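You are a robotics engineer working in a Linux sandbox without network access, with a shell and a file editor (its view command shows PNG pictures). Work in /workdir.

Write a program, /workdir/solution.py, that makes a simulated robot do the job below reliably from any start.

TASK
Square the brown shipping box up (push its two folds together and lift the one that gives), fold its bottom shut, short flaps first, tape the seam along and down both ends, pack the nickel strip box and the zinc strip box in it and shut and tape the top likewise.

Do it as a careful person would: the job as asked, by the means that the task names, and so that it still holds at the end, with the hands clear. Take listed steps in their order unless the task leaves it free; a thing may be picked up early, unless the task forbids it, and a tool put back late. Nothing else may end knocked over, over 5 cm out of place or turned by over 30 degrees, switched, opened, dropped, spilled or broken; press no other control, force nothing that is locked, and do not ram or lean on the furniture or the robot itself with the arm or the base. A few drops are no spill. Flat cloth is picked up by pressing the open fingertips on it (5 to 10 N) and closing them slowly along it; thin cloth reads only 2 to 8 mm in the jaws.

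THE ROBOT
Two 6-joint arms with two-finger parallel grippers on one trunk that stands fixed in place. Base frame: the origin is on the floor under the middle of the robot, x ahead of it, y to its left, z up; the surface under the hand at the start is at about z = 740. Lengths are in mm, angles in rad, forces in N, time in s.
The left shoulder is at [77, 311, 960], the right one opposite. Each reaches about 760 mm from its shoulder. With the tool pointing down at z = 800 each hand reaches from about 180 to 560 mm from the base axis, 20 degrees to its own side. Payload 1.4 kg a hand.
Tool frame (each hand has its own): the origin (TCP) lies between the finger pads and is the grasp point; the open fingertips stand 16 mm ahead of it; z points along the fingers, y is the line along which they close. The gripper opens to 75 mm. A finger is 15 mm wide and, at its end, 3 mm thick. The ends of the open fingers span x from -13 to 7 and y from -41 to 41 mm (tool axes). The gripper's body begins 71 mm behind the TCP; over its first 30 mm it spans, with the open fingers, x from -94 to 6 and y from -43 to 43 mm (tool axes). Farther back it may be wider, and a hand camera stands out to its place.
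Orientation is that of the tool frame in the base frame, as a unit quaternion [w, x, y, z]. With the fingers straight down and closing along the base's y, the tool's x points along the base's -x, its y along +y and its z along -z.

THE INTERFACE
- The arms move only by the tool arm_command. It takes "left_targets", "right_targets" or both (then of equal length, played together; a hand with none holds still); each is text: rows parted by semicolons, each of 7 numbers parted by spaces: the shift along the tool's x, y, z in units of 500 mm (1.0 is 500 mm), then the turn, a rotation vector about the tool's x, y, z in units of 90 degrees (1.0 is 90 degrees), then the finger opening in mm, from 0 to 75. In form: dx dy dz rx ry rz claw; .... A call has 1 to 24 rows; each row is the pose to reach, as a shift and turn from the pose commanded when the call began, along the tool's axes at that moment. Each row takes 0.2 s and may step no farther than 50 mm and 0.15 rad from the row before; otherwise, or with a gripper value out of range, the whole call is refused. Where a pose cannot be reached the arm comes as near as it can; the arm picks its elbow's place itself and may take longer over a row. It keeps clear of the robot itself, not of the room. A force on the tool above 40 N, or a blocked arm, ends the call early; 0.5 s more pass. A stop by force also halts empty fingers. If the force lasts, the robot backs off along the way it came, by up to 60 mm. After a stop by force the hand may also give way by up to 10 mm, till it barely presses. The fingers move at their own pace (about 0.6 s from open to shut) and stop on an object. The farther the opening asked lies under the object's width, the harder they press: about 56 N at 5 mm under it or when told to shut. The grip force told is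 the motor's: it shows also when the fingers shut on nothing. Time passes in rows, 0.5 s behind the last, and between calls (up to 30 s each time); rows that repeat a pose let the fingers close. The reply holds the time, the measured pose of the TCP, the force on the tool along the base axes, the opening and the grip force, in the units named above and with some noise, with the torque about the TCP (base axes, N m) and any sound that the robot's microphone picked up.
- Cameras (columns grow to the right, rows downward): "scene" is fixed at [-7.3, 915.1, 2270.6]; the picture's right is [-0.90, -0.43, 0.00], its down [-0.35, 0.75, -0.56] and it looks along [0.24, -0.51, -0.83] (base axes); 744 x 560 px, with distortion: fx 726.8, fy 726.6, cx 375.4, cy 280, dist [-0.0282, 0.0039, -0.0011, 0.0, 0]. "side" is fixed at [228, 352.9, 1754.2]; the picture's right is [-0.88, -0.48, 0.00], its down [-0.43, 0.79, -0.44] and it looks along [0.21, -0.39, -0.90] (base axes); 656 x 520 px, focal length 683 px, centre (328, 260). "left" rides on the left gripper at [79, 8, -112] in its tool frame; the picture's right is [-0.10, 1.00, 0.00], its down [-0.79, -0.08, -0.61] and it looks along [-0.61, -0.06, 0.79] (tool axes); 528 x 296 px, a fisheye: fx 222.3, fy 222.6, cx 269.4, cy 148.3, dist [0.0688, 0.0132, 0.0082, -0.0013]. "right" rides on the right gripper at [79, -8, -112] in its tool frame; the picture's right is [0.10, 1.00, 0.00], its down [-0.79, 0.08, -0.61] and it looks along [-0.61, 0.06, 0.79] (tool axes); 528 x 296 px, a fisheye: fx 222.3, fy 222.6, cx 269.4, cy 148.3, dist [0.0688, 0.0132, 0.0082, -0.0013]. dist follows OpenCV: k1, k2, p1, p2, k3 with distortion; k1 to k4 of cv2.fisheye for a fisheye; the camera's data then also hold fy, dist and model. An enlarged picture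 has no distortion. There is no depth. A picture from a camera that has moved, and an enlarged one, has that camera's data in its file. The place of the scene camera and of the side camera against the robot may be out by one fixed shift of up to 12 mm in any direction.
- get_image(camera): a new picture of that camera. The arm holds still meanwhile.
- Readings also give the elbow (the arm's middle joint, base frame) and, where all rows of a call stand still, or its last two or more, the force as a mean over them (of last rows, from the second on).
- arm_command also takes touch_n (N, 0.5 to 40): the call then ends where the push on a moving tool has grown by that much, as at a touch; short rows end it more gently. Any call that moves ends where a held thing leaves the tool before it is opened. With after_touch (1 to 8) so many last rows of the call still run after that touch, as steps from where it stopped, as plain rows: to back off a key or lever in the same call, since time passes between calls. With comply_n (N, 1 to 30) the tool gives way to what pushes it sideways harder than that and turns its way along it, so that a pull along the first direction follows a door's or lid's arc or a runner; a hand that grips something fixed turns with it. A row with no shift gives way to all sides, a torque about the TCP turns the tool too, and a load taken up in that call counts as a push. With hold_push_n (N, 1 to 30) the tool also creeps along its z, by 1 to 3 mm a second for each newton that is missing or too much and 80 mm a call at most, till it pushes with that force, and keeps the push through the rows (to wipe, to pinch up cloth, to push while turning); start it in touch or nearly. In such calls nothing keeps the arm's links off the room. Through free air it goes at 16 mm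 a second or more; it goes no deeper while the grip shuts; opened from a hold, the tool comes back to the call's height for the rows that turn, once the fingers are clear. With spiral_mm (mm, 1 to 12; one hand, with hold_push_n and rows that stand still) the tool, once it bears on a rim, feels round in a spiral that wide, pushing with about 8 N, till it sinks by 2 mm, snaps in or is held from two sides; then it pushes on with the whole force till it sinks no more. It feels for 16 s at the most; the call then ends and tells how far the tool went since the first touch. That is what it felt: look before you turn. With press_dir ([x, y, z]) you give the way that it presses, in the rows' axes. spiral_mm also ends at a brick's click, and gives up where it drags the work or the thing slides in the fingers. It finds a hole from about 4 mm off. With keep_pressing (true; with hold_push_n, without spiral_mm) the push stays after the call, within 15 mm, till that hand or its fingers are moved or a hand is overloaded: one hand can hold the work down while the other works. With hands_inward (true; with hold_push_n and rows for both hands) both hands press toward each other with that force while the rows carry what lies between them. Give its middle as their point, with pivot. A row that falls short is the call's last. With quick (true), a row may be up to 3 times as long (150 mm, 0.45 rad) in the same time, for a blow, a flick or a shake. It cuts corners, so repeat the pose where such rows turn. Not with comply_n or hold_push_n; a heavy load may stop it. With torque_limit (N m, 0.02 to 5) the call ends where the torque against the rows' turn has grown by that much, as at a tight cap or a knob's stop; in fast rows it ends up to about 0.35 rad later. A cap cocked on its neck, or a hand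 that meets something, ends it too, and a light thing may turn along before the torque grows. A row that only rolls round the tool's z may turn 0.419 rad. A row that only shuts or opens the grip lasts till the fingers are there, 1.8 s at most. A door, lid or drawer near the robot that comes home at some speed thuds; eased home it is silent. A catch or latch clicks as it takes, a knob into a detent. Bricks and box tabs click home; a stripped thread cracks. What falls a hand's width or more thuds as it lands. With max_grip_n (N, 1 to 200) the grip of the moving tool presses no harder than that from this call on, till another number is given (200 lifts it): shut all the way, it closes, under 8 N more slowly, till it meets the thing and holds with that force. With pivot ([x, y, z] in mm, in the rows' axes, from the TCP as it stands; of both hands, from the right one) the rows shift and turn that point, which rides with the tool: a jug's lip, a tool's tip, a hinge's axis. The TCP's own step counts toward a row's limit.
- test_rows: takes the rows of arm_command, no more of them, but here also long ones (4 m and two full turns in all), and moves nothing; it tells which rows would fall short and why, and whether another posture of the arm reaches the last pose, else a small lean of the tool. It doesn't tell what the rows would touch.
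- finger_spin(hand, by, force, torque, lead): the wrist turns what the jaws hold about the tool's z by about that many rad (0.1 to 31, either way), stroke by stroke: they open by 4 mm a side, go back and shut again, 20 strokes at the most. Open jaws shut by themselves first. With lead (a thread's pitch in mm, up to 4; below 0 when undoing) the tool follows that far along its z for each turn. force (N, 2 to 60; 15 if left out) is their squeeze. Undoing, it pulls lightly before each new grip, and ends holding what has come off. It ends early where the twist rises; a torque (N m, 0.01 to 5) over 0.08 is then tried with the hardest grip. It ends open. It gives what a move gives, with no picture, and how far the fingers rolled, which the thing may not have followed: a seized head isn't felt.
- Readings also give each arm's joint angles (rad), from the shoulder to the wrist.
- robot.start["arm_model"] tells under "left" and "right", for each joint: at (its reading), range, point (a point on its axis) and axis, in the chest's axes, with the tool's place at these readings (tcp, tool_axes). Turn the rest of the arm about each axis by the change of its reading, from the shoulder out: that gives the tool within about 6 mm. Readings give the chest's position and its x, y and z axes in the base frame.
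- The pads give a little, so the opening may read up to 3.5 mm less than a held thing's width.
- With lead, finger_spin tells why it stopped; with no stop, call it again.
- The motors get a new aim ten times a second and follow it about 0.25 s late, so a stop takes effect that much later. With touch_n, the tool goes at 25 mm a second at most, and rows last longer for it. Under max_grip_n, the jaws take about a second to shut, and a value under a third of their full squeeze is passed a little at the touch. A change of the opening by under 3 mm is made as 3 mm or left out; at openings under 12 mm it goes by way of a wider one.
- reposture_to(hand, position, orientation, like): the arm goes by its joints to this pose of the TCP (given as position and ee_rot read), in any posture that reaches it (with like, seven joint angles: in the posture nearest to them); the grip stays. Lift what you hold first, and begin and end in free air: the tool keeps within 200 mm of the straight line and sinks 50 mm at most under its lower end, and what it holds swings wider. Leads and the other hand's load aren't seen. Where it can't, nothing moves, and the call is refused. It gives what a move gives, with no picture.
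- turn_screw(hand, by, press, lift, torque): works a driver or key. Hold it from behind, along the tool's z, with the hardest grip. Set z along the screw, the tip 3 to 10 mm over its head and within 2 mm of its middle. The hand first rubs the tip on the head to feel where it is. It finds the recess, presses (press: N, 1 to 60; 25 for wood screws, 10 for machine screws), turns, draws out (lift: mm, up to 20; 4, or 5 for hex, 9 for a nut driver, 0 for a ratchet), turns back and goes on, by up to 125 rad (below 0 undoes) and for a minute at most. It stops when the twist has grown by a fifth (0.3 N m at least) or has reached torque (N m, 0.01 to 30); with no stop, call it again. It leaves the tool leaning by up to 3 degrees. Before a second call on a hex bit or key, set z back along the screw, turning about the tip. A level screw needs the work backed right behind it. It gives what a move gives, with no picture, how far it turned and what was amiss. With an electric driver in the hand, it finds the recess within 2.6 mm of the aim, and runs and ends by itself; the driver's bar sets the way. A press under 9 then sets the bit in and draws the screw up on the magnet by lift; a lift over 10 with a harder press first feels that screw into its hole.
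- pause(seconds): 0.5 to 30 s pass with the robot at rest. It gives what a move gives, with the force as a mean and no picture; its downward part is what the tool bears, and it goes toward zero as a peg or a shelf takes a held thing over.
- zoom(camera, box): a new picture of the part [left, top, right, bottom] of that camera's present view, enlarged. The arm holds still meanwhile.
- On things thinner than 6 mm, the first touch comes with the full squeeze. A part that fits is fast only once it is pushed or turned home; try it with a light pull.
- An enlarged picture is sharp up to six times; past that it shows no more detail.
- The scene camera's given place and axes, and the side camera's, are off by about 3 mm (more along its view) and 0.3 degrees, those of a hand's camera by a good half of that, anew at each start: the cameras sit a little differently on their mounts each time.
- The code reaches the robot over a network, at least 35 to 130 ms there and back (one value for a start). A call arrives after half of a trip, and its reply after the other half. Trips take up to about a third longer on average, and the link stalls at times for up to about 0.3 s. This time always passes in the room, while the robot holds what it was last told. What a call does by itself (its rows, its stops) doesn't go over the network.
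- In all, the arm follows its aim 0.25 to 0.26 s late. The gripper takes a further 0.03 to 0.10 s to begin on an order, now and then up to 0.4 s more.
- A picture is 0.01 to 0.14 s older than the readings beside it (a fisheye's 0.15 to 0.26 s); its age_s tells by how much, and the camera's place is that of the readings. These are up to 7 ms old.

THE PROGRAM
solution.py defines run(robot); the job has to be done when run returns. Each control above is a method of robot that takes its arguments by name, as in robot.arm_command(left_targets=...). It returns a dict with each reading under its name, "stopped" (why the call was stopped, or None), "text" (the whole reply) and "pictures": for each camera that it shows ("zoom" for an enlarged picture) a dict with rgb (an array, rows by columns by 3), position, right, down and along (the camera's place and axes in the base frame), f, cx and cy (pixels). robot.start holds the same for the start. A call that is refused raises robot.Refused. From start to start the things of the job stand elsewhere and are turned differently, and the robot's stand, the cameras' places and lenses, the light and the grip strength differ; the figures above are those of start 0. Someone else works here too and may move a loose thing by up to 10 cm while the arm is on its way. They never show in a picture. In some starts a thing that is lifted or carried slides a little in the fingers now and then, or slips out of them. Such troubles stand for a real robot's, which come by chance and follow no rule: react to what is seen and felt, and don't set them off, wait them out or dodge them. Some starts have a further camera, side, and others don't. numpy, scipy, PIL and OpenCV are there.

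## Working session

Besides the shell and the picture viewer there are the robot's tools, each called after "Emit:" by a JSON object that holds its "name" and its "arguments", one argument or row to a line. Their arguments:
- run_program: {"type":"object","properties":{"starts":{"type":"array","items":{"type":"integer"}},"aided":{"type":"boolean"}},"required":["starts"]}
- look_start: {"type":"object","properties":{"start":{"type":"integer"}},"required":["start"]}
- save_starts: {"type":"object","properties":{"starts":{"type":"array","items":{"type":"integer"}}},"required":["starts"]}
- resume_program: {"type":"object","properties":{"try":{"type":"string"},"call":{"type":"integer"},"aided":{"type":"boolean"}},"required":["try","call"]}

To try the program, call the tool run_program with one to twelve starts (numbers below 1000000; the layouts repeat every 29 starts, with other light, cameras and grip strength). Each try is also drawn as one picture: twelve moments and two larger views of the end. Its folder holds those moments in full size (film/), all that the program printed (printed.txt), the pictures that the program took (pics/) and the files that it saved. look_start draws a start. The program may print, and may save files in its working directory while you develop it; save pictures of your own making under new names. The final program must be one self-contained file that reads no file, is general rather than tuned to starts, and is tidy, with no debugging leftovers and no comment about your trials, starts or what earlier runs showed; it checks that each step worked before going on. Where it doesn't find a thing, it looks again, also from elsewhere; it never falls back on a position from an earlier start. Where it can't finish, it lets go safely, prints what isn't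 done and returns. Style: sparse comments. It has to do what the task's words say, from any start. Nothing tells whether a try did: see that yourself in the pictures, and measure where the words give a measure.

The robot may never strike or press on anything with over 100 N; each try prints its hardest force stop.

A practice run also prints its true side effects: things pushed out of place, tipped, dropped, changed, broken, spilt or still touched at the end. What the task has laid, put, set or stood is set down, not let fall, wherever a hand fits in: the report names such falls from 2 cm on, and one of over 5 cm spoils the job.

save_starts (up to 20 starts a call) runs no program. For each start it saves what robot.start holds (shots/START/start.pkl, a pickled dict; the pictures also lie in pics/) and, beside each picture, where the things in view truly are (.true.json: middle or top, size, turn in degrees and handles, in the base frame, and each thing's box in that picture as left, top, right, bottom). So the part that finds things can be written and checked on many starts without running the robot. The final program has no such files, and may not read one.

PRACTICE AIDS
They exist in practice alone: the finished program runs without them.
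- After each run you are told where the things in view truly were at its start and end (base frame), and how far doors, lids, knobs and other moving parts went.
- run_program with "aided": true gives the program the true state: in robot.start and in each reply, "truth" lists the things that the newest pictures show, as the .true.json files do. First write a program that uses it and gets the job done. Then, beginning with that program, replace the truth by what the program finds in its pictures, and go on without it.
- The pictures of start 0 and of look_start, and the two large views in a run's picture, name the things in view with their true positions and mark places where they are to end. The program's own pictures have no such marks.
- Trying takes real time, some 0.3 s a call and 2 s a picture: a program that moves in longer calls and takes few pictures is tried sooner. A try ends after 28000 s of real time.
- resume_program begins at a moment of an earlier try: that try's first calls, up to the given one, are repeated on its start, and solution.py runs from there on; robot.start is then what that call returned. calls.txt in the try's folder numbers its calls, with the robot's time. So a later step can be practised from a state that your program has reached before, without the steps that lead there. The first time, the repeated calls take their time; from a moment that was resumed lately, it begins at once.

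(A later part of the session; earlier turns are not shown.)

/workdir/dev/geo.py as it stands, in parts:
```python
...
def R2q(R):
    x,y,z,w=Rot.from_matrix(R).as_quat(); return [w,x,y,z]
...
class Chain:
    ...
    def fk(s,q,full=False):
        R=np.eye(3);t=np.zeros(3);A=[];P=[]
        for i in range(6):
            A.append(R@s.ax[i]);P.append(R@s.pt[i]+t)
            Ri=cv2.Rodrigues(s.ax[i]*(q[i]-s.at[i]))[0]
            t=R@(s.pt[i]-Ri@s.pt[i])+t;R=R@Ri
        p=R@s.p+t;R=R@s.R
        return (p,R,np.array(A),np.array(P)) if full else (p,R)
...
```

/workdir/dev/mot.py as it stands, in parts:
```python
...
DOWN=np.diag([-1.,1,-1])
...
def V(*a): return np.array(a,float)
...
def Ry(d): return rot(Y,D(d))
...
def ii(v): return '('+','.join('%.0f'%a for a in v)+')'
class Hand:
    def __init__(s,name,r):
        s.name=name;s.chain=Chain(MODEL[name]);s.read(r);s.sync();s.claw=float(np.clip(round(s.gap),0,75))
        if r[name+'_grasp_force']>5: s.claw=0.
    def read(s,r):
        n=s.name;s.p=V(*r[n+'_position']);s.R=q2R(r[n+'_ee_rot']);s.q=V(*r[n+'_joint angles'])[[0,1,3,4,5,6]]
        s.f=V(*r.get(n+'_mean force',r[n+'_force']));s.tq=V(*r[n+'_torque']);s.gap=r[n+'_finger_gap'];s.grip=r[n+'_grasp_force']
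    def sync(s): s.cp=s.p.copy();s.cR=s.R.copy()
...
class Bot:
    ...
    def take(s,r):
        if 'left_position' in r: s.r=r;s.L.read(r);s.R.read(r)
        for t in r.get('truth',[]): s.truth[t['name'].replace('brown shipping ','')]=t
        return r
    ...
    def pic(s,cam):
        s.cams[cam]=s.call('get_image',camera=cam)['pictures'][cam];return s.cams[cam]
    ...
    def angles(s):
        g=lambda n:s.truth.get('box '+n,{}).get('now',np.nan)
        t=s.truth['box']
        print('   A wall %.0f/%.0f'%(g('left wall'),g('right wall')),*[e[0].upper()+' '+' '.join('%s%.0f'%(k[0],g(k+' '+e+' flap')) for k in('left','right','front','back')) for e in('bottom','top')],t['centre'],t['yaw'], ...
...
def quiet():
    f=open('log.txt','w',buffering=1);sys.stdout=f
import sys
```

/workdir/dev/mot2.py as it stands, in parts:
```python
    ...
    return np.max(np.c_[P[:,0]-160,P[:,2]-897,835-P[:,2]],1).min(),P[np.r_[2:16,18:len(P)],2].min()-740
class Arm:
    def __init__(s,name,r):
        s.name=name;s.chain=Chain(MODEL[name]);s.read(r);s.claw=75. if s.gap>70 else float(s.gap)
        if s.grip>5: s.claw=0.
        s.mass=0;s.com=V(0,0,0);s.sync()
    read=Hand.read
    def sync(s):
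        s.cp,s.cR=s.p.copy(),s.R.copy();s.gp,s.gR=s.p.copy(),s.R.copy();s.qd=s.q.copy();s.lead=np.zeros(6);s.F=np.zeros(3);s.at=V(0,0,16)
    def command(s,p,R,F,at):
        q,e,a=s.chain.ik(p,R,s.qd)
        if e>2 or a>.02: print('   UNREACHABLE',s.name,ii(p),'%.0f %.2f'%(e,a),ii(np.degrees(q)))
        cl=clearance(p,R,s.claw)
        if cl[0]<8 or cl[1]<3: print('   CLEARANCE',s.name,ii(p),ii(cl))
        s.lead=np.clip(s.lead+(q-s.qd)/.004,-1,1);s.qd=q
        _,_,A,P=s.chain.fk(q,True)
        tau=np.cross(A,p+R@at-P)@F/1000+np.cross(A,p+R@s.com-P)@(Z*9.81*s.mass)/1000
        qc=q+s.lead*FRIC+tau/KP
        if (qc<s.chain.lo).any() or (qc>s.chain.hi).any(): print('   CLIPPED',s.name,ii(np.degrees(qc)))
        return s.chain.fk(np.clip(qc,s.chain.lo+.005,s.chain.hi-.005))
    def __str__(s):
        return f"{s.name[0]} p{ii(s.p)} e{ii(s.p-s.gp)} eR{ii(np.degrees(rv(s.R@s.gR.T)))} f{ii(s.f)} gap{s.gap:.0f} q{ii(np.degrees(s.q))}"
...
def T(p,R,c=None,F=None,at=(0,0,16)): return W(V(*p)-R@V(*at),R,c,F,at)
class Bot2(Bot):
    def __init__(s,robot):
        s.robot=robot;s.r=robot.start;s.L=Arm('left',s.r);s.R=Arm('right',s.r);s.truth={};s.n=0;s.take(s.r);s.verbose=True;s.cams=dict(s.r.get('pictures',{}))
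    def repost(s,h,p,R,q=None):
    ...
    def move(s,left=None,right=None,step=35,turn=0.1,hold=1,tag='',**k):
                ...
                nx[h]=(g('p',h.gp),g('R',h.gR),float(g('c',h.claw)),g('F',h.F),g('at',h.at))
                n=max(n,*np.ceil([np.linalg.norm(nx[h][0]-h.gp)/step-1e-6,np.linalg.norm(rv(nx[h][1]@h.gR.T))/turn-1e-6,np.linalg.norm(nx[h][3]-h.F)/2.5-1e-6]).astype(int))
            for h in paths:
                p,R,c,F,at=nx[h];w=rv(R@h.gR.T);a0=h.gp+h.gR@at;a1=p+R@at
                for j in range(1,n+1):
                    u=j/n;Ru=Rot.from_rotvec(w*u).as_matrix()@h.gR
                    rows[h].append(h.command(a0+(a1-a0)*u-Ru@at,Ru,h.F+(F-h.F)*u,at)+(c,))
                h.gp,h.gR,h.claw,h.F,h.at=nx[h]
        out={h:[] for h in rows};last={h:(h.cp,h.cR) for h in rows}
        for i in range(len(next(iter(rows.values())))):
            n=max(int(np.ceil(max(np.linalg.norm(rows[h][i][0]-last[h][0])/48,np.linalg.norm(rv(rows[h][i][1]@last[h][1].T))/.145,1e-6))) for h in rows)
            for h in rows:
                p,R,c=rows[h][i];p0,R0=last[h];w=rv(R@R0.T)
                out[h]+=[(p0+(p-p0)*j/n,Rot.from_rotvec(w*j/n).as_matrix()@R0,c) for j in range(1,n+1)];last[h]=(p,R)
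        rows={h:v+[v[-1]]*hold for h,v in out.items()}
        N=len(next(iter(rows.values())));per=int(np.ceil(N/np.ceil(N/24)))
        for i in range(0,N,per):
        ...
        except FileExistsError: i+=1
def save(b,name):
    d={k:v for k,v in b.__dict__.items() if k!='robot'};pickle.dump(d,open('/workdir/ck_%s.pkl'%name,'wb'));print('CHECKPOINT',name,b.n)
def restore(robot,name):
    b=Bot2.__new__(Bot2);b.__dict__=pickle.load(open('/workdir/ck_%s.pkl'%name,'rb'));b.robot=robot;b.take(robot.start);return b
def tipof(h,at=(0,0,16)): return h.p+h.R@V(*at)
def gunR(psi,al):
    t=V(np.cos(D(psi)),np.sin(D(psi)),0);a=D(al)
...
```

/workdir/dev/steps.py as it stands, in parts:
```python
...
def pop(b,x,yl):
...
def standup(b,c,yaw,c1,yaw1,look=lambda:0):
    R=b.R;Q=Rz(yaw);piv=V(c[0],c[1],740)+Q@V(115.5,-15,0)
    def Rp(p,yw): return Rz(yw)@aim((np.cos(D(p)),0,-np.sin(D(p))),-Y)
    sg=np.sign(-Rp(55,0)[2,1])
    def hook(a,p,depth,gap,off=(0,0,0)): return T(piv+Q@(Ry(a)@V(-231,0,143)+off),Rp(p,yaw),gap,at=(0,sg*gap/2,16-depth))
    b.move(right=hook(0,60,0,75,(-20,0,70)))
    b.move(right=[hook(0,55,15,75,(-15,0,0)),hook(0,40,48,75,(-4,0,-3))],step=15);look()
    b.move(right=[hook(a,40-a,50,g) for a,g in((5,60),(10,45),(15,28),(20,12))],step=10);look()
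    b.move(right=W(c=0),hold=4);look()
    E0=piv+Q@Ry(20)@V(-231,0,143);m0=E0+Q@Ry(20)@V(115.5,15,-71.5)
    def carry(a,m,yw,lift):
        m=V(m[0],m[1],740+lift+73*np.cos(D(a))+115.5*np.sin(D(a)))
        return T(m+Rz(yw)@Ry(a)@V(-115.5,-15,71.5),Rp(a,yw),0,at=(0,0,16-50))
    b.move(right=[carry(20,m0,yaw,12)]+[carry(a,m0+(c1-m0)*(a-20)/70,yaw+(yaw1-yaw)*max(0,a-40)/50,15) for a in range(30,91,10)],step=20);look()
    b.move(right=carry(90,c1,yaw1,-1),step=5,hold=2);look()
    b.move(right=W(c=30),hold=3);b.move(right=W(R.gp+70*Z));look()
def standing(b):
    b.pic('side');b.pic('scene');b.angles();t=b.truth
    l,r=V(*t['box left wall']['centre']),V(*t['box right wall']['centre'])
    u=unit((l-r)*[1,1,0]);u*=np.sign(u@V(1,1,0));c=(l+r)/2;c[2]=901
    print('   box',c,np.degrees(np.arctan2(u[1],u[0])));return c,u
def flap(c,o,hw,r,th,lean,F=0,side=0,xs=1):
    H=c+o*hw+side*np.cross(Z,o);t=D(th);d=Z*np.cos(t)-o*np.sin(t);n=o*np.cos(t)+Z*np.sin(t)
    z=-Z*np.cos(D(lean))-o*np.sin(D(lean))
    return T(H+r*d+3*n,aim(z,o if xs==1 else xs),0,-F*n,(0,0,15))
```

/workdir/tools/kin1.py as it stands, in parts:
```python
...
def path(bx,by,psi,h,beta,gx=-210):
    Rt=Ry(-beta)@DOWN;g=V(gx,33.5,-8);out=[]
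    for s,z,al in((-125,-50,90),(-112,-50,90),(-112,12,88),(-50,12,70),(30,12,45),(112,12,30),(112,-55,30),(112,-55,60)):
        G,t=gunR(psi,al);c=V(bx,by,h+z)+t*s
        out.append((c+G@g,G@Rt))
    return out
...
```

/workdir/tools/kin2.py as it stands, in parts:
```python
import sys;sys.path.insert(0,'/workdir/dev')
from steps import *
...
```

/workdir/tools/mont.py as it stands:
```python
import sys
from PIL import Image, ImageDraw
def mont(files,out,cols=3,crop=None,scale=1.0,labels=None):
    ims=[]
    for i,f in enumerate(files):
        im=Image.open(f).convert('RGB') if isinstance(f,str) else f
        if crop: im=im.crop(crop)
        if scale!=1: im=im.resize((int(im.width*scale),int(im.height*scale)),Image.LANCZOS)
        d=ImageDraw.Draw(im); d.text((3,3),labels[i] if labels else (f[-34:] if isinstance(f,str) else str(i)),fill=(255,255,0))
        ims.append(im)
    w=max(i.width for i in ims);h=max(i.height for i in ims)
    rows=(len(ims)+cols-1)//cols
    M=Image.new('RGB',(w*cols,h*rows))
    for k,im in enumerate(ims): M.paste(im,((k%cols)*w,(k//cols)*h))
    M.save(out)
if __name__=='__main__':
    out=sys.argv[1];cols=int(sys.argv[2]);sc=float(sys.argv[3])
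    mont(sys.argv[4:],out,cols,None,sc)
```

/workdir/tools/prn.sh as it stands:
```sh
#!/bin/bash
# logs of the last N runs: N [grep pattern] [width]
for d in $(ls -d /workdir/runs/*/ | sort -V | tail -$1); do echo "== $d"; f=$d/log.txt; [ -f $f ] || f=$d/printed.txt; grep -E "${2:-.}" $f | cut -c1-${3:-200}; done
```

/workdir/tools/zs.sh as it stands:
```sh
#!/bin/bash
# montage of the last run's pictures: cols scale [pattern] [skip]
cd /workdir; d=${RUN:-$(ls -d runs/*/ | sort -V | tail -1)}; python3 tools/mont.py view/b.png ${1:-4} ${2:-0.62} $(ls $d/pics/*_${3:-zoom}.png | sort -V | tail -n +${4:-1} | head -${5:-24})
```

View /workdir/view/b.png

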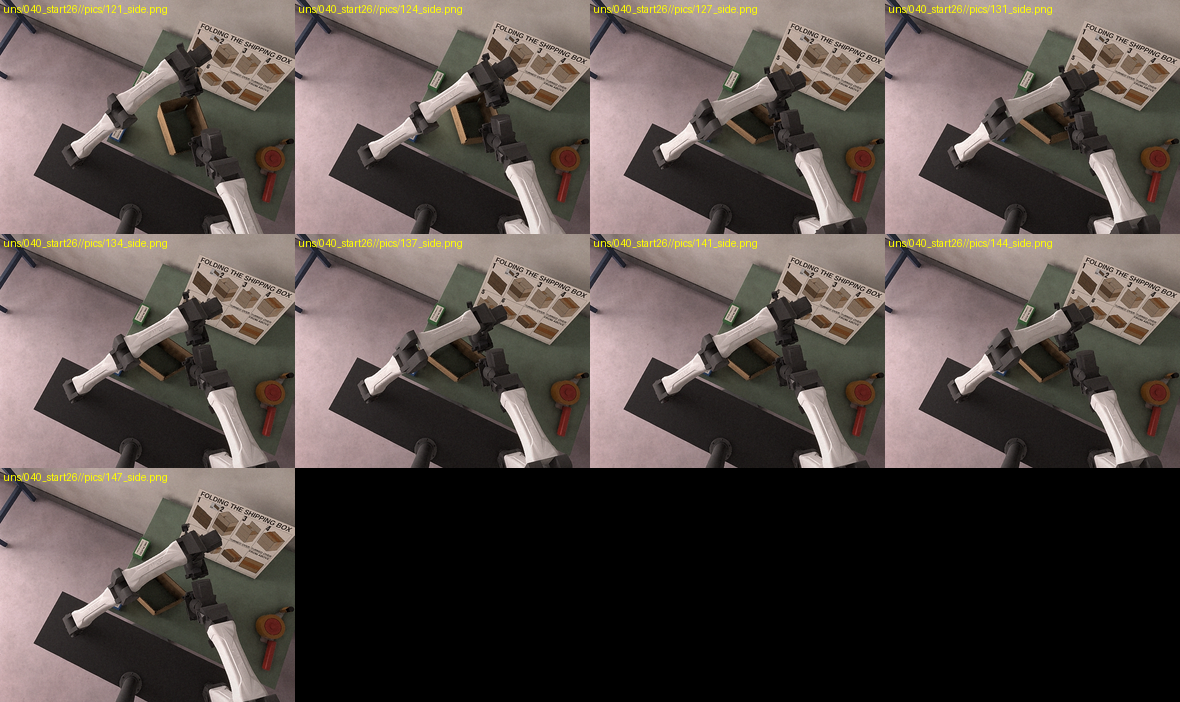

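```bash
cd /workdir; python3 - <<'E'
s=open('dev/mot2.py').read()
s=s.replace("print('   UNREACHABLE',s.name,ii(p),'%.0f %.2f'%(e,a),ii(np.degrees(q)))","warn('UNREACHABLE '+s.name,e,ii(p),'%.2f'%a,ii(np.degrees(q)))")
s=s.replace("print('   CLEARANCE',s.name,ii(p),ii(cl))","warn('CLEARANCE '+s.name,-min(cl),ii(p),ii(cl))")
s=s.replace("if (qc<s.chain.lo).any() or (qc>s.chain.hi).any(): print('   CLIPPED',s.name,ii(np.degrees(qc)))","ov=np.degrees(np.maximum(s.chain.lo-qc,qc-s.chain.hi).max())\n        if ov>0: warn('CLIPPED '+s.name,ov,ii(p),ii(np.degrees(qc)))")
s=s.replace("class Arm:","""WARN={}
def warn(k,v,*a):
    n,w,t=WARN.get(k,(0,-1e9,''));WARN[k]=(n+1,)+((v,a) if v>w else (w,t))
def flush(n):
    for k,(m,v,a) in WARN.items(): print('  !',n,k,'x%d %.0f'%(m,v),*a)
    WARN.clear()
class Arm:""")
s=s.replace("        out={h:[] for h in rows};","        flush(s.n+1)\n        out={h:[] for h in rows};")
s=s.replace("d={k:v for k,v in b.__dict__.items() if k!='robot'};","\n    if getattr(b.robot,'dry',0): return\n    d={k:v for k,v in b.__dict__.items() if k!='robot'};").replace("def save(b,name):\n    \n","def save(b,name):\n")
s=s.replace("b.robot=robot;b.take(robot.start);return b","b.robot=robot\n    if getattr(robot,'dry',0): robot.attach(b)\n    b.take(robot.start);return b")
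open('dev/mot2.py','w').write(s)
s=open('dev/mot.py').read()
s=s.replace("    f=open('log.txt','w',buffering=1);sys.stdout=f","    if not os.environ.get('DRY'): sys.stdout=open('log.txt','w',buffering=1)")
open('dev/mot.py','w').write(s)
E
cat > tools/dry.py <<'E'
import os,sys;os.environ['DRY']='1';sys.path[:0]=['/workdir/dev','/workdir']
from mot2 import *
class Dry:
    dry=1;Refused=Exception
    def attach(s,b): s.b=b;s.start=dict(b.r);s.start.pop('truth',None)
    def reply(s):
        r={'stopped':None,'t':0,'text':''}
        for h in(s.b.L,s.b.R):
            p,R=h.chain.fk(h.qd);n=h.name
            r.update({n+'_position':p,n+'_ee_rot':R2q(R),n+'_joint angles':np.insert(h.qd,2,0),n+'_force':[0,0,0],n+'_torque':[0,0,0],n+'_finger_gap':h.claw,n+'_grasp_force':0})
        return r
    def arm_command(s,**k): return s.reply()
    def pause(s,**k): return s.reply()
    def get_image(s,camera): return {'pictures':{camera:s.b.cams.get(camera)}}
    def zoom(s,**k): return {'pictures':{'zoom':None}}
import solution
solution.run(Dry())
E
cat > solution.py <<'E'
import sys;sys.path.insert(0,'/workdir/dev')
from steps import *
def run(robot):
    quiet();b=restore(robot,'c');L,R=b.L,b.R
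    def look():
        b.pic('left');b.pic('side');b.angles()
    b.move(right=[T((358,-200,960),RR)],left=T((300,300,950),DOWN))
    standup(b,V(370,-17,0),0,V(345,-10,0),0)
    b.move(right=T((330,-300,990),Ry(-15)@DOWN));c,u=standing(b)
    if getattr(robot,'dry',0): c,u=V(345,-10,901),Y
    save(b,'e')
    def go(seq,**k): b.move(left=[flap(c,u,101.5,*s) for s in seq],right=[flap(c,-u,101.5,*s) for s in seq],**k)
    go([(90,-35,30)]);go([(60,-25,30),(50,-10,30)],step=15);look()
    go([(50,0,30),(50,15,30,2),(50,30,30,2),(50,45,28,2)],step=6);look()
    go([(48,60,25,2),(46,75,22,2),(45,90,20,2)],step=6);look()
    for top in(120,135,150):
        go([(45,t,20,3) for t in range(90,top+1,15)],step=6,hold=5);look()
        go([(45,t,20,0) for t in range(top,30,-15)],step=15);look()
    save(b,'f')
E
sed -i 's/b.move(right=W(c=30),hold=3);b.move(right=W(R.gp+70\*Z));look()/b.move(right=W(c=40),hold=3);b.move(right=W(R.gp+65*Z,Rz(30)@Ry(-14)@Rz(-30)@R.gR));look()/' dev/steps.py
python3 tools/dry.py | grep -E '!|rror'
```

```text
  ! 81 CLIPPED right x2 1 (416,-25,952) (41,61,18,89,89,-49)
  ! 81 UNREACHABLE right x1 54 (416,-25,952) 0.23 (42,60,19,88,90,-48)
  ! 82 UNREACHABLE right x4 35 (416,-25,948) 0.15 (42,57,27,88,90,-48)
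  ! 82 CLIPPED right x4 1 (416,-25,948) (41,56,28,89,89,-49)
  ! 83 UNREACHABLE right x1 10 (416,-25,936) 0.04 (42,54,36,88,90,-48)
  ! 83 CLIPPED right x1 1 (416,-25,936) (41,53,37,89,89,-49)
```

```bash
cd /workdir; sed -i 's/V(345,-10,0),0)/V(325,-35,0),0)/; s/V(345,-10,901)/V(325,-35,901)/' solution.py; python3 tools/dry.py | grep -E '!|rror'
```

```text
(no output)
```

Emit:
{"name": "resume_program", "arguments": {
  "try": "027_start26",
  "call": 75,
  "aided": true
}}

```text
start 26: the program crashed; ended at 112 s after 0 calls; force stops 0; side effects: none; picture: runs/041_start26/film.png
truly, at the start (base frame, mm): brown shipping box middle [350.0, -105.0, 742.0], turned -90.0 degrees; nickel strip box middle [361.0, 136.0, 758.0], turned 115.0 degrees; brown shipping box inside top [310.0, -105.0, 813.0], turned -90.0 degrees; zinc strip box middle [473.0, 180.0, 758.0], turned 133.0 degrees; brown shipping box left bottom flap middle [273.0, -75.0, 748.0], turned to 0.0 degrees (shut 90.0, open 0.0); brown shipping box front bottom flap middle [269.0, -105.0, 742.0], turned to 0.0 degrees (shut 90.0, open 0.0); brown shipping box left wall middle [350.0, -75.0, 748.0], turned to 2.0 degrees (shut 90.0, open 0.0); brown shipping box back bottom flap middle [269.0, -245.0, 751.0], turned to 0.0 degrees (shut 90.0, open 0.0); brown shipping box back wall middle [350.0, -245.0, 751.0], turned to 178.0 degrees (shut 90.0, open 0.0); brown shipping box left top flap middle [427.0, -75.0, 748.0], turned to 0.0 degrees (shut 90.0, open 0.0); brown shipping box front top flap middle [431.0, -105.0, 742.0], turned to 0.0 degrees (shut 90.0, open 0.0); brown shipping box right bottom flap middle [273.0, -275.0, 744.0], turned to -0.0 degrees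 (shut 90.0, open 0.0); brown shipping box right wall middle [350.0, -275.0, 744.0], turned to 2.0 degrees (shut 90.0, open 0.0); brown shipping box back top flap middle [431.0, -245.0, 751.0], turned to 0.0 degrees (shut 90.0, open 0.0); brown shipping box right top flap middle [428.0, -275.0, 744.0], turned to -0.0 degrees (shut 90.0, open 0.0); red tape gun middle [389.0, -488.0, 769.0], turned 5.0 degrees
truly, at the end (base frame, mm): brown shipping box middle [370.0, -17.0, 742.0], turned -90.0 degrees; nickel strip box middle [246.0, 212.0, 758.0], turned 180.0 degrees; zinc strip box middle [519.0, 223.0, 758.0], turned 179.0 degrees; brown shipping box right wall middle [371.0, -118.0, 814.0], turned to 91.0 degrees (shut 90.0, open 0.0); brown shipping box right bottom flap middle [293.0, -118.0, 814.0], turned to 0.0 degrees (shut 90.0, open 0.0); brown shipping box back wall middle [370.0, -15.0, 885.0], turned to 89.0 degrees (shut 90.0, open 0.0); brown shipping box right top flap middle [448.0, -118.0, 814.0], turned to -0.0 degrees (shut 90.0, open 0.0); brown shipping box back bottom flap middle [289.0, -15.0, 885.0], turned to 0.0 degrees (shut 90.0, open 0.0); brown shipping box left wall middle [370.0, 86.0, 814.0], turned to 91.0 degrees (shut 90.0, open 0.0); brown shipping box back top flap middle [451.0, -15.0, 885.0], turned to 0.0 degrees (shut 90.0, open 0.0); brown shipping box left bottom flap middle [292.0, 85.0, 814.0], turned to -0.0 degrees (shut 90.0, open 0.0); brown shipping box left top flap middle [447.0, 86.0, 814.0], turned to -0.0 degrees (shut 90.0, open 0.0); brown shipping box front bottom flap middle [289.0, -18.0, 742.0], turned to 0.1 degrees (shut 90.0, open 0.0); box leaflet middle [714.0, -135.0, 873.0], turned -90.0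 degrees; red tape gun middle [389.0, -488.0, 769.0], turned 5.0 degrees
truly, parts that move: brown shipping box left bottom flap turns from 90 (shut) to 0 (open) degrees: 0 at the start, 0 to 0 on the way, -0 at the end; brown shipping box front bottom flap turns from 90 (shut) to 0 (open) degrees: 0 at the start, 0 to 0.1 on the way, 0.1 at the end; brown shipping box left wall turns from 90 (shut) to 0 (open) degrees: 2 at the start, 2 to 91 on the way, 91 at the end; brown shipping box back bottom flap turns from 90 (shut) to 0 (open) degrees: 0 at the start, 0 to 0 on the way, 0 at the end; brown shipping box back wall turns from 90 (shut) to 0 (open) degrees: 178 at the start, 89 to 178 on the way, 89 at the end; brown shipping box left top flap turns from 90 (shut) to 0 (open) degrees: 0 at the start, 0 to 0 on the way, -0 at the end; brown shipping box front top flap turns from 90 (shut) to 0 (open) degrees: 0 at the start, 0 to 0 on the way, 0 at the end; brown shipping box right bottom flap turns from 90 (shut) to 0 (open) degrees: -0 at the start, -0 to -0 on the way, 0 at the end
Traceback (most recent call last):
  File "solution.py", line 4, in run
    quiet();b=restore(robot,'c');L,R=b.L,b.R
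              ~~~~~~~^^^^^^^^^^^
  File "/workdir/dev/mot2.py", line 101, in restore
    if getattr(robot,'dry',0): robot.attach(b)
                               ~~~~~~~~~~~~^^^
TypeError: Robot.__getattr__.<locals>.call() takes 0 positional arguments but 1 was given
```

```bash
cd /workdir; tools/prn.sh 1 . 200 | grep -v '   T ' | tail -n +7 | sed 's/ q([^)]*)//g; s/ T l.* \[/ [/' | head -40; tools/zs.sh 4 .45 side 2
```

```text
ls: cannot access 'runs/041_start26//pics/*_side.png': No such file or directory
Traceback (most recent call last):
  File "/workdir/tools/mont.py", line 18, in <module>
    mont(sys.argv[4:],out,cols,None,sc)
    ~~~~^^^^^^^^^^^^^^^^^^^^^^^^^^^^^^^
  File "/workdir/tools/mont.py", line 11, in mont
    w=max(i.width for i in ims);h=max(i.height for i in ims)
ValueError: max() iterable argument is empty
```

View /workdir/view/b.png

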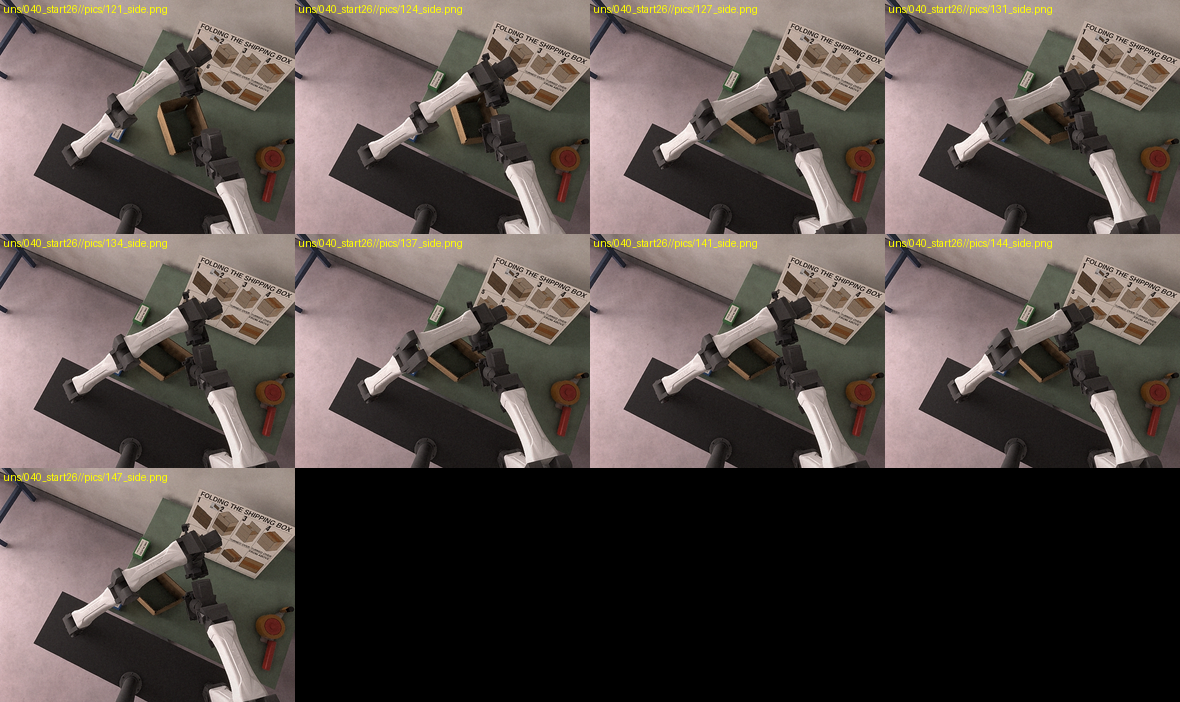

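```bash
cd /workdir; sed -i "s/getattr(b.robot,'dry',0)/DRY/; s/getattr(robot,'dry',0)/DRY/" dev/mot2.py solution.py; sed -i "s/^KP=V/DRY=bool(os.environ.get('DRY'))\nKP=V/" dev/mot2.py; cat > tools/lg.sh <<'E'
#!/bin/bash
# compact log of the last run: skip [max]
/workdir/tools/prn.sh 1 . 400 | grep -v '   T ' | tail -n +${1:-1} | sed 's/ q([^)]*)//g; s/ eR([^)]*)//g; s/\.0\b//g; s/ gap0//g; s/-0\b/0/g' | cut -c1-170 | head -${2:-50}
E
chmod +x tools/lg.sh; python3 tools/dry.py | grep -E '!|rror'
```

```text
(no output)
```

Emit:
{"name": "resume_program", "arguments": {
  "try": "027_start26",
  "call": 75,
  "aided": true
}}

```text
start 26: the program ran to its end; ended at 170 s after 40 calls; force stops 0; side effects: none; picture: runs/042_start26/film.png
truly, at the start (base frame, mm): brown shipping box middle [350.0, -105.0, 742.0], turned -90.0 degrees; nickel strip box middle [361.0, 136.0, 758.0], turned 115.0 degrees; brown shipping box inside top [310.0, -105.0, 813.0], turned -90.0 degrees; zinc strip box middle [473.0, 180.0, 758.0], turned 133.0 degrees; brown shipping box left bottom flap middle [273.0, -75.0, 748.0], turned to 0.0 degrees (shut 90.0, open 0.0); brown shipping box front bottom flap middle [269.0, -105.0, 742.0], turned to 0.0 degrees (shut 90.0, open 0.0); brown shipping box left wall middle [350.0, -75.0, 748.0], turned to 2.0 degrees (shut 90.0, open 0.0); brown shipping box back bottom flap middle [269.0, -245.0, 751.0], turned to 0.0 degrees (shut 90.0, open 0.0); brown shipping box back wall middle [350.0, -245.0, 751.0], turned to 178.0 degrees (shut 90.0, open 0.0); brown shipping box left top flap middle [427.0, -75.0, 748.0], turned to 0.0 degrees (shut 90.0, open 0.0); brown shipping box front top flap middle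 [431.0, -105.0, 742.0], turned to 0.0 degrees (shut 90.0, open 0.0); brown shipping box right bottom flap middle [273.0, -275.0, 744.0], turned to -0.0 degrees (shut 90.0, open 0.0); brown shipping box right wall middle [350.0, -275.0, 744.0], turned to 2.0 degrees (shut 90.0, open 0.0); brown shipping box back top flap middle [431.0, -245.0, 751.0], turned to 0.0 degrees (shut 90.0, open 0.0); brown shipping box right top flap middle [428.0, -275.0, 744.0], turned to -0.0 degrees (shut 90.0, open 0.0); red tape gun middle [389.0, -488.0, 769.0], turned 5.0 degrees
truly, at the end (base frame, mm): brown shipping box middle [262.0, -87.0, 856.0], turned -89.0 degrees; nickel strip box middle [246.0, 212.0, 758.0], turned 180.0 degrees; brown shipping box inside top [333.0, -87.0, 896.0], turned -89.0 degrees; zinc strip box middle [519.0, 223.0, 758.0], turned 179.0 degrees; brown shipping box left bottom flap middle [332.0, 3.0, 932.0], turned to 16.2 degrees (shut 90.0, open 0.0); brown shipping box front bottom flap middle [261.0, -87.0, 938.0], turned to -0.7 degrees (shut 90.0, open 0.0); brown shipping box right bottom flap middle [335.0, -159.0, 915.0], turned to 61.9 degrees (shut 90.0, open 0.0); brown shipping box back bottom flap middle [406.0, -91.0, 938.0], turned to -1.5 degrees (shut 90.0, open 0.0); brown shipping box left wall middle [332.0, 13.0, 856.0], turned to 87.9 degrees (shut 90.0, open 0.0); brown shipping box right wall middle [335.0, -191.0, 856.0], turned to 87.9 degrees (shut 90.0, open 0.0); brown shipping box back wall middle [405.0, -91.0, 856.0], turned to 92.1 degrees (shut 90.0, open 0.0); brown shipping box left top flap middle [332.0, 13.0, 779.0], turned to -0.0 degrees (shut 90.0, open 0.0); brown shipping box front top flap middle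 [261.0, -87.0, 775.0], turned to -0.4 degrees (shut 90.0, open 0.0); brown shipping box right top flap middle [334.0, -191.0, 779.0], turned to -0.0 degrees (shut 90.0, open 0.0); brown shipping box back top flap middle [405.0, -91.0, 775.0], turned to 0.9 degrees (shut 90.0, open 0.0); box leaflet middle [714.0, -135.0, 873.0], turned -90.0 degrees
truly, parts that move: brown shipping box left bottom flap turns from 90 (shut) to 0 (open) degrees: 0 at the start, 0 to 33.7 on the way, 16.2 at the end; brown shipping box front bottom flap turns from 90 (shut) to 0 (open) degrees: 0 at the start, -0.7 to 0.1 on the way, -0.7 at the end; brown shipping box left wall turns from 90 (shut) to 0 (open) degrees: 2 at the start, 2 to 91 on the way, 87.9 at the end; brown shipping box back bottom flap turns from 90 (shut) to 0 (open) degrees: 0 at the start, -4.5 to 0 on the way, -1.5 at the end; brown shipping box back wall turns from 90 (shut) to 0 (open) degrees: 178 at the start, 89 to 178 on the way, 92.1 at the end; brown shipping box left top flap turns from 90 (shut) to 0 (open) degrees: 0 at the start, 0 to 0 on the way, -0 at the end; brown shipping box front top flap turns from 90 (shut) to 0 (open) degrees: 0 at the start, -7 to 1.3 on the way, -0.4 at the end; brown shipping box right bottom flap turns from 90 (shut) to 0 (open) degrees: -0 at the start, -0 to 115.6 on the way, 61.9 at the end
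```

```bash
cd /workdir; tools/lg.sh 8; tools/zs.sh 4 .45 side 2 8
```

```text
82  r p(395,-52,935) e(-1,-2,-1) f(5,5,3) gap3  
83  r p(396,-52,933) e(-1,-2,-3) f(5,5,2) gap40  
84  r p(395,-52,998) e(-2,-2,-3) f(5,4,3) gap40  
85  r p(325,-300,1004) e(-1,0,-2) f(4,0,2) gap40  
   A wall 87/87 B l0 r0 f0 b-1 T l0 r0 f1 b0 [245, -25, 856] -92 90
   box [316.5 -31.  901. ] 88.03473942807948
CHECKPOINT e 87
88  l p(323,133,985) e(1,1,-1) f(-3,1,-3) r p(311,-194,983) e(0,0,-3) f(-3,-1,-3)  
89  l p(320,90,962) e(-1,1,-1) f(-2,2,-2) r p(310,-153,960) e(-2,-2,-3) f(1,0,2)  
   A wall 87/87 B l0 r0 f0 b-1 T l0 r0 f1 b0 [245, -25, 856] -92 90
92  l p(324,61,948) e(4,17,-4) f(-2,8,1) r p(309,-126,944) e(-5,-20,-8) f(-4,-9,1)  
   A wall 87/87 B l20 r18 f0 b-1 T l0 r0 f1 b0 [245, -25, 856] -92 90
95  l p(323,61,931) e(5,31,13) f(-2,9,2) r p(310,-126,926) e(-5,-34,8) f(-3,-10,4)  {'left hand out of reach, approached as far as the arm can': 'row 7 (row 7: the arm wo
   A wall 87/87 B l29 r28 f0 b-1 T l0 r0 f1 b0 [245, -24, 856] -92 90
98  l p(315,70,914) e(-4,35,19) f(2,3,16) r p(309,-131,914) e(-6,-34,19) f(-1,-6,11)  
   A wall 87/87 B l34 r32 f0 b-1 T l0 r0 f1 b0 [246, -24, 856] -92 90
101  l p(318,60,962) e(-2,14,13) f(-1,1,-2) r p(322,-110,971) e(8,-2,22) f(-1,-2,-2)  
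   A wall 84/84 B l24 r22 f-1 b-1 T l0 r0 f1 b1 [251, -22, 856] -87 90
104  l p(318,63,914) e(-1,21,28) f(1,2,16) r p(327,-96,926) e(13,8,41) f(0,0,19)  
   A wall 87/87 B l30 r78 f-1 b-4 T l0 r0 f-7 b8 [260, -40, 856] -85 90
107  l p(321,48,960) e(2,2,11) f(0,-1,-1) r p(322,-104,970) e(8,4,21) f(0,0,-2)  
   A wall 87/87 B l16 r49 f-1 b-1 T l0 r0 f-1 b1 [260, -57, 856] -88 90
110  l p(317,59,892) e(-2,9,14) f(2,-2,4) r p(319,-109,894) e(5,4,16) f(3,4,3)  
   A wall 89/89 B l29 r116 f-1 b-2 T l0 r0 f0 b1 [260, -71, 856] -88 90
113  l p(320,48,963) e(1,2,14) f(-1,-1,-2) r p(322,-102,970) e(8,6,21) f(-1,1,-3)  
   A wall 88/88 B l16 r62 f-1 b-2 T l0 r0 f0 b1 [262, -87, 856] -89 90
CHECKPOINT f 115
```

View /workdir/view/b.png

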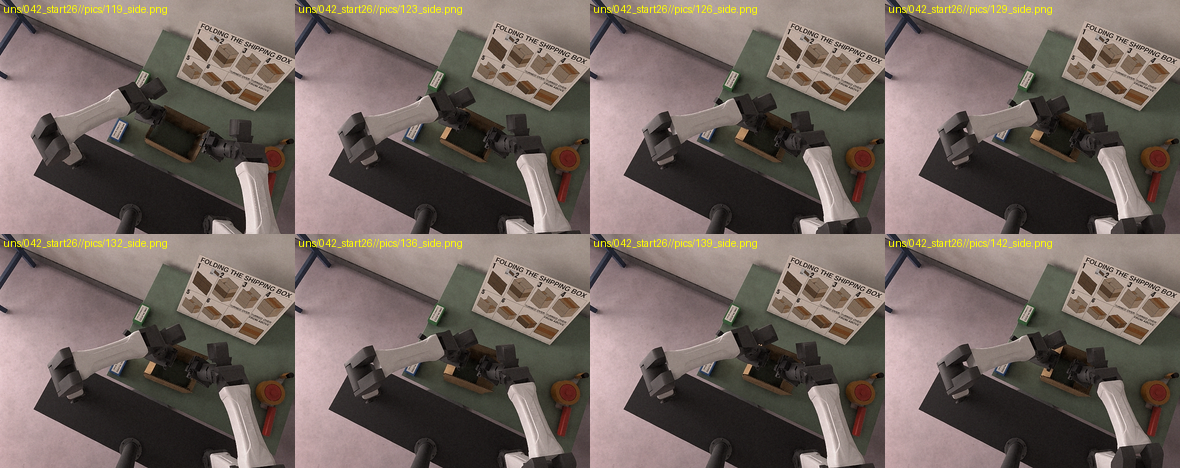

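```bash
cd /workdir; grep -o "{.*" runs/042_start26/log.txt | cut -c1-330; grep -E '^(89|92|95|98) ' runs/042_start26/log.txt | cut -c1-230; tools/zs.sh 2 1 left 1 4
```

```text
{'left hand out of reach, approached as far as the arm can': 'row 7 (row 7: the arm would meet the other arm; short by 9.0 mm and 0.017 rad)', 'right hand out of reach, approached as far as the arm can': 'row 7 (row 7: the arm would meet the other ar
89  l p(320,90,962) e(-1,1,-1) eR(0,1,-0) f(-2,2,-2) gap0 q(32,4,105,55,64,-56) r p(310,-153,960) e(-2,-2,-3) eR(-0,1,0) f(1,0,2) gap0 q(22,-3,113,58,63,-63)  
92  l p(324,61,948) e(4,17,-4) eR(3,-1,2) f(-2,8,1) gap0 q(39,10,101,53,71,-49) r p(309,-126,944) e(-5,-20,-8) eR(-5,2,-1) f(-4,-9,1) gap0 q(31,2,111,55,70,-53)  
95  l p(323,61,931) e(5,31,13) eR(3,-1,3) f(-2,9,2) gap0 q(42,14,98,55,78,-46) r p(310,-126,926) e(-5,-34,8) eR(-5,1,-2) f(-3,-10,4) gap0 q(35,6,109,56,78,-50)  {'left hand out of reach, approached as far as the arm can': 'row 7 (
98  l p(315,70,914) e(-4,35,19) eR(5,1,2) f(2,3,16) gap0 q(42,15,102,54,78,-47) r p(309,-131,914) e(-6,-34,19) eR(-6,1,-3) f(-1,-6,11) gap0 q(34,6,112,54,79,-50)  
```

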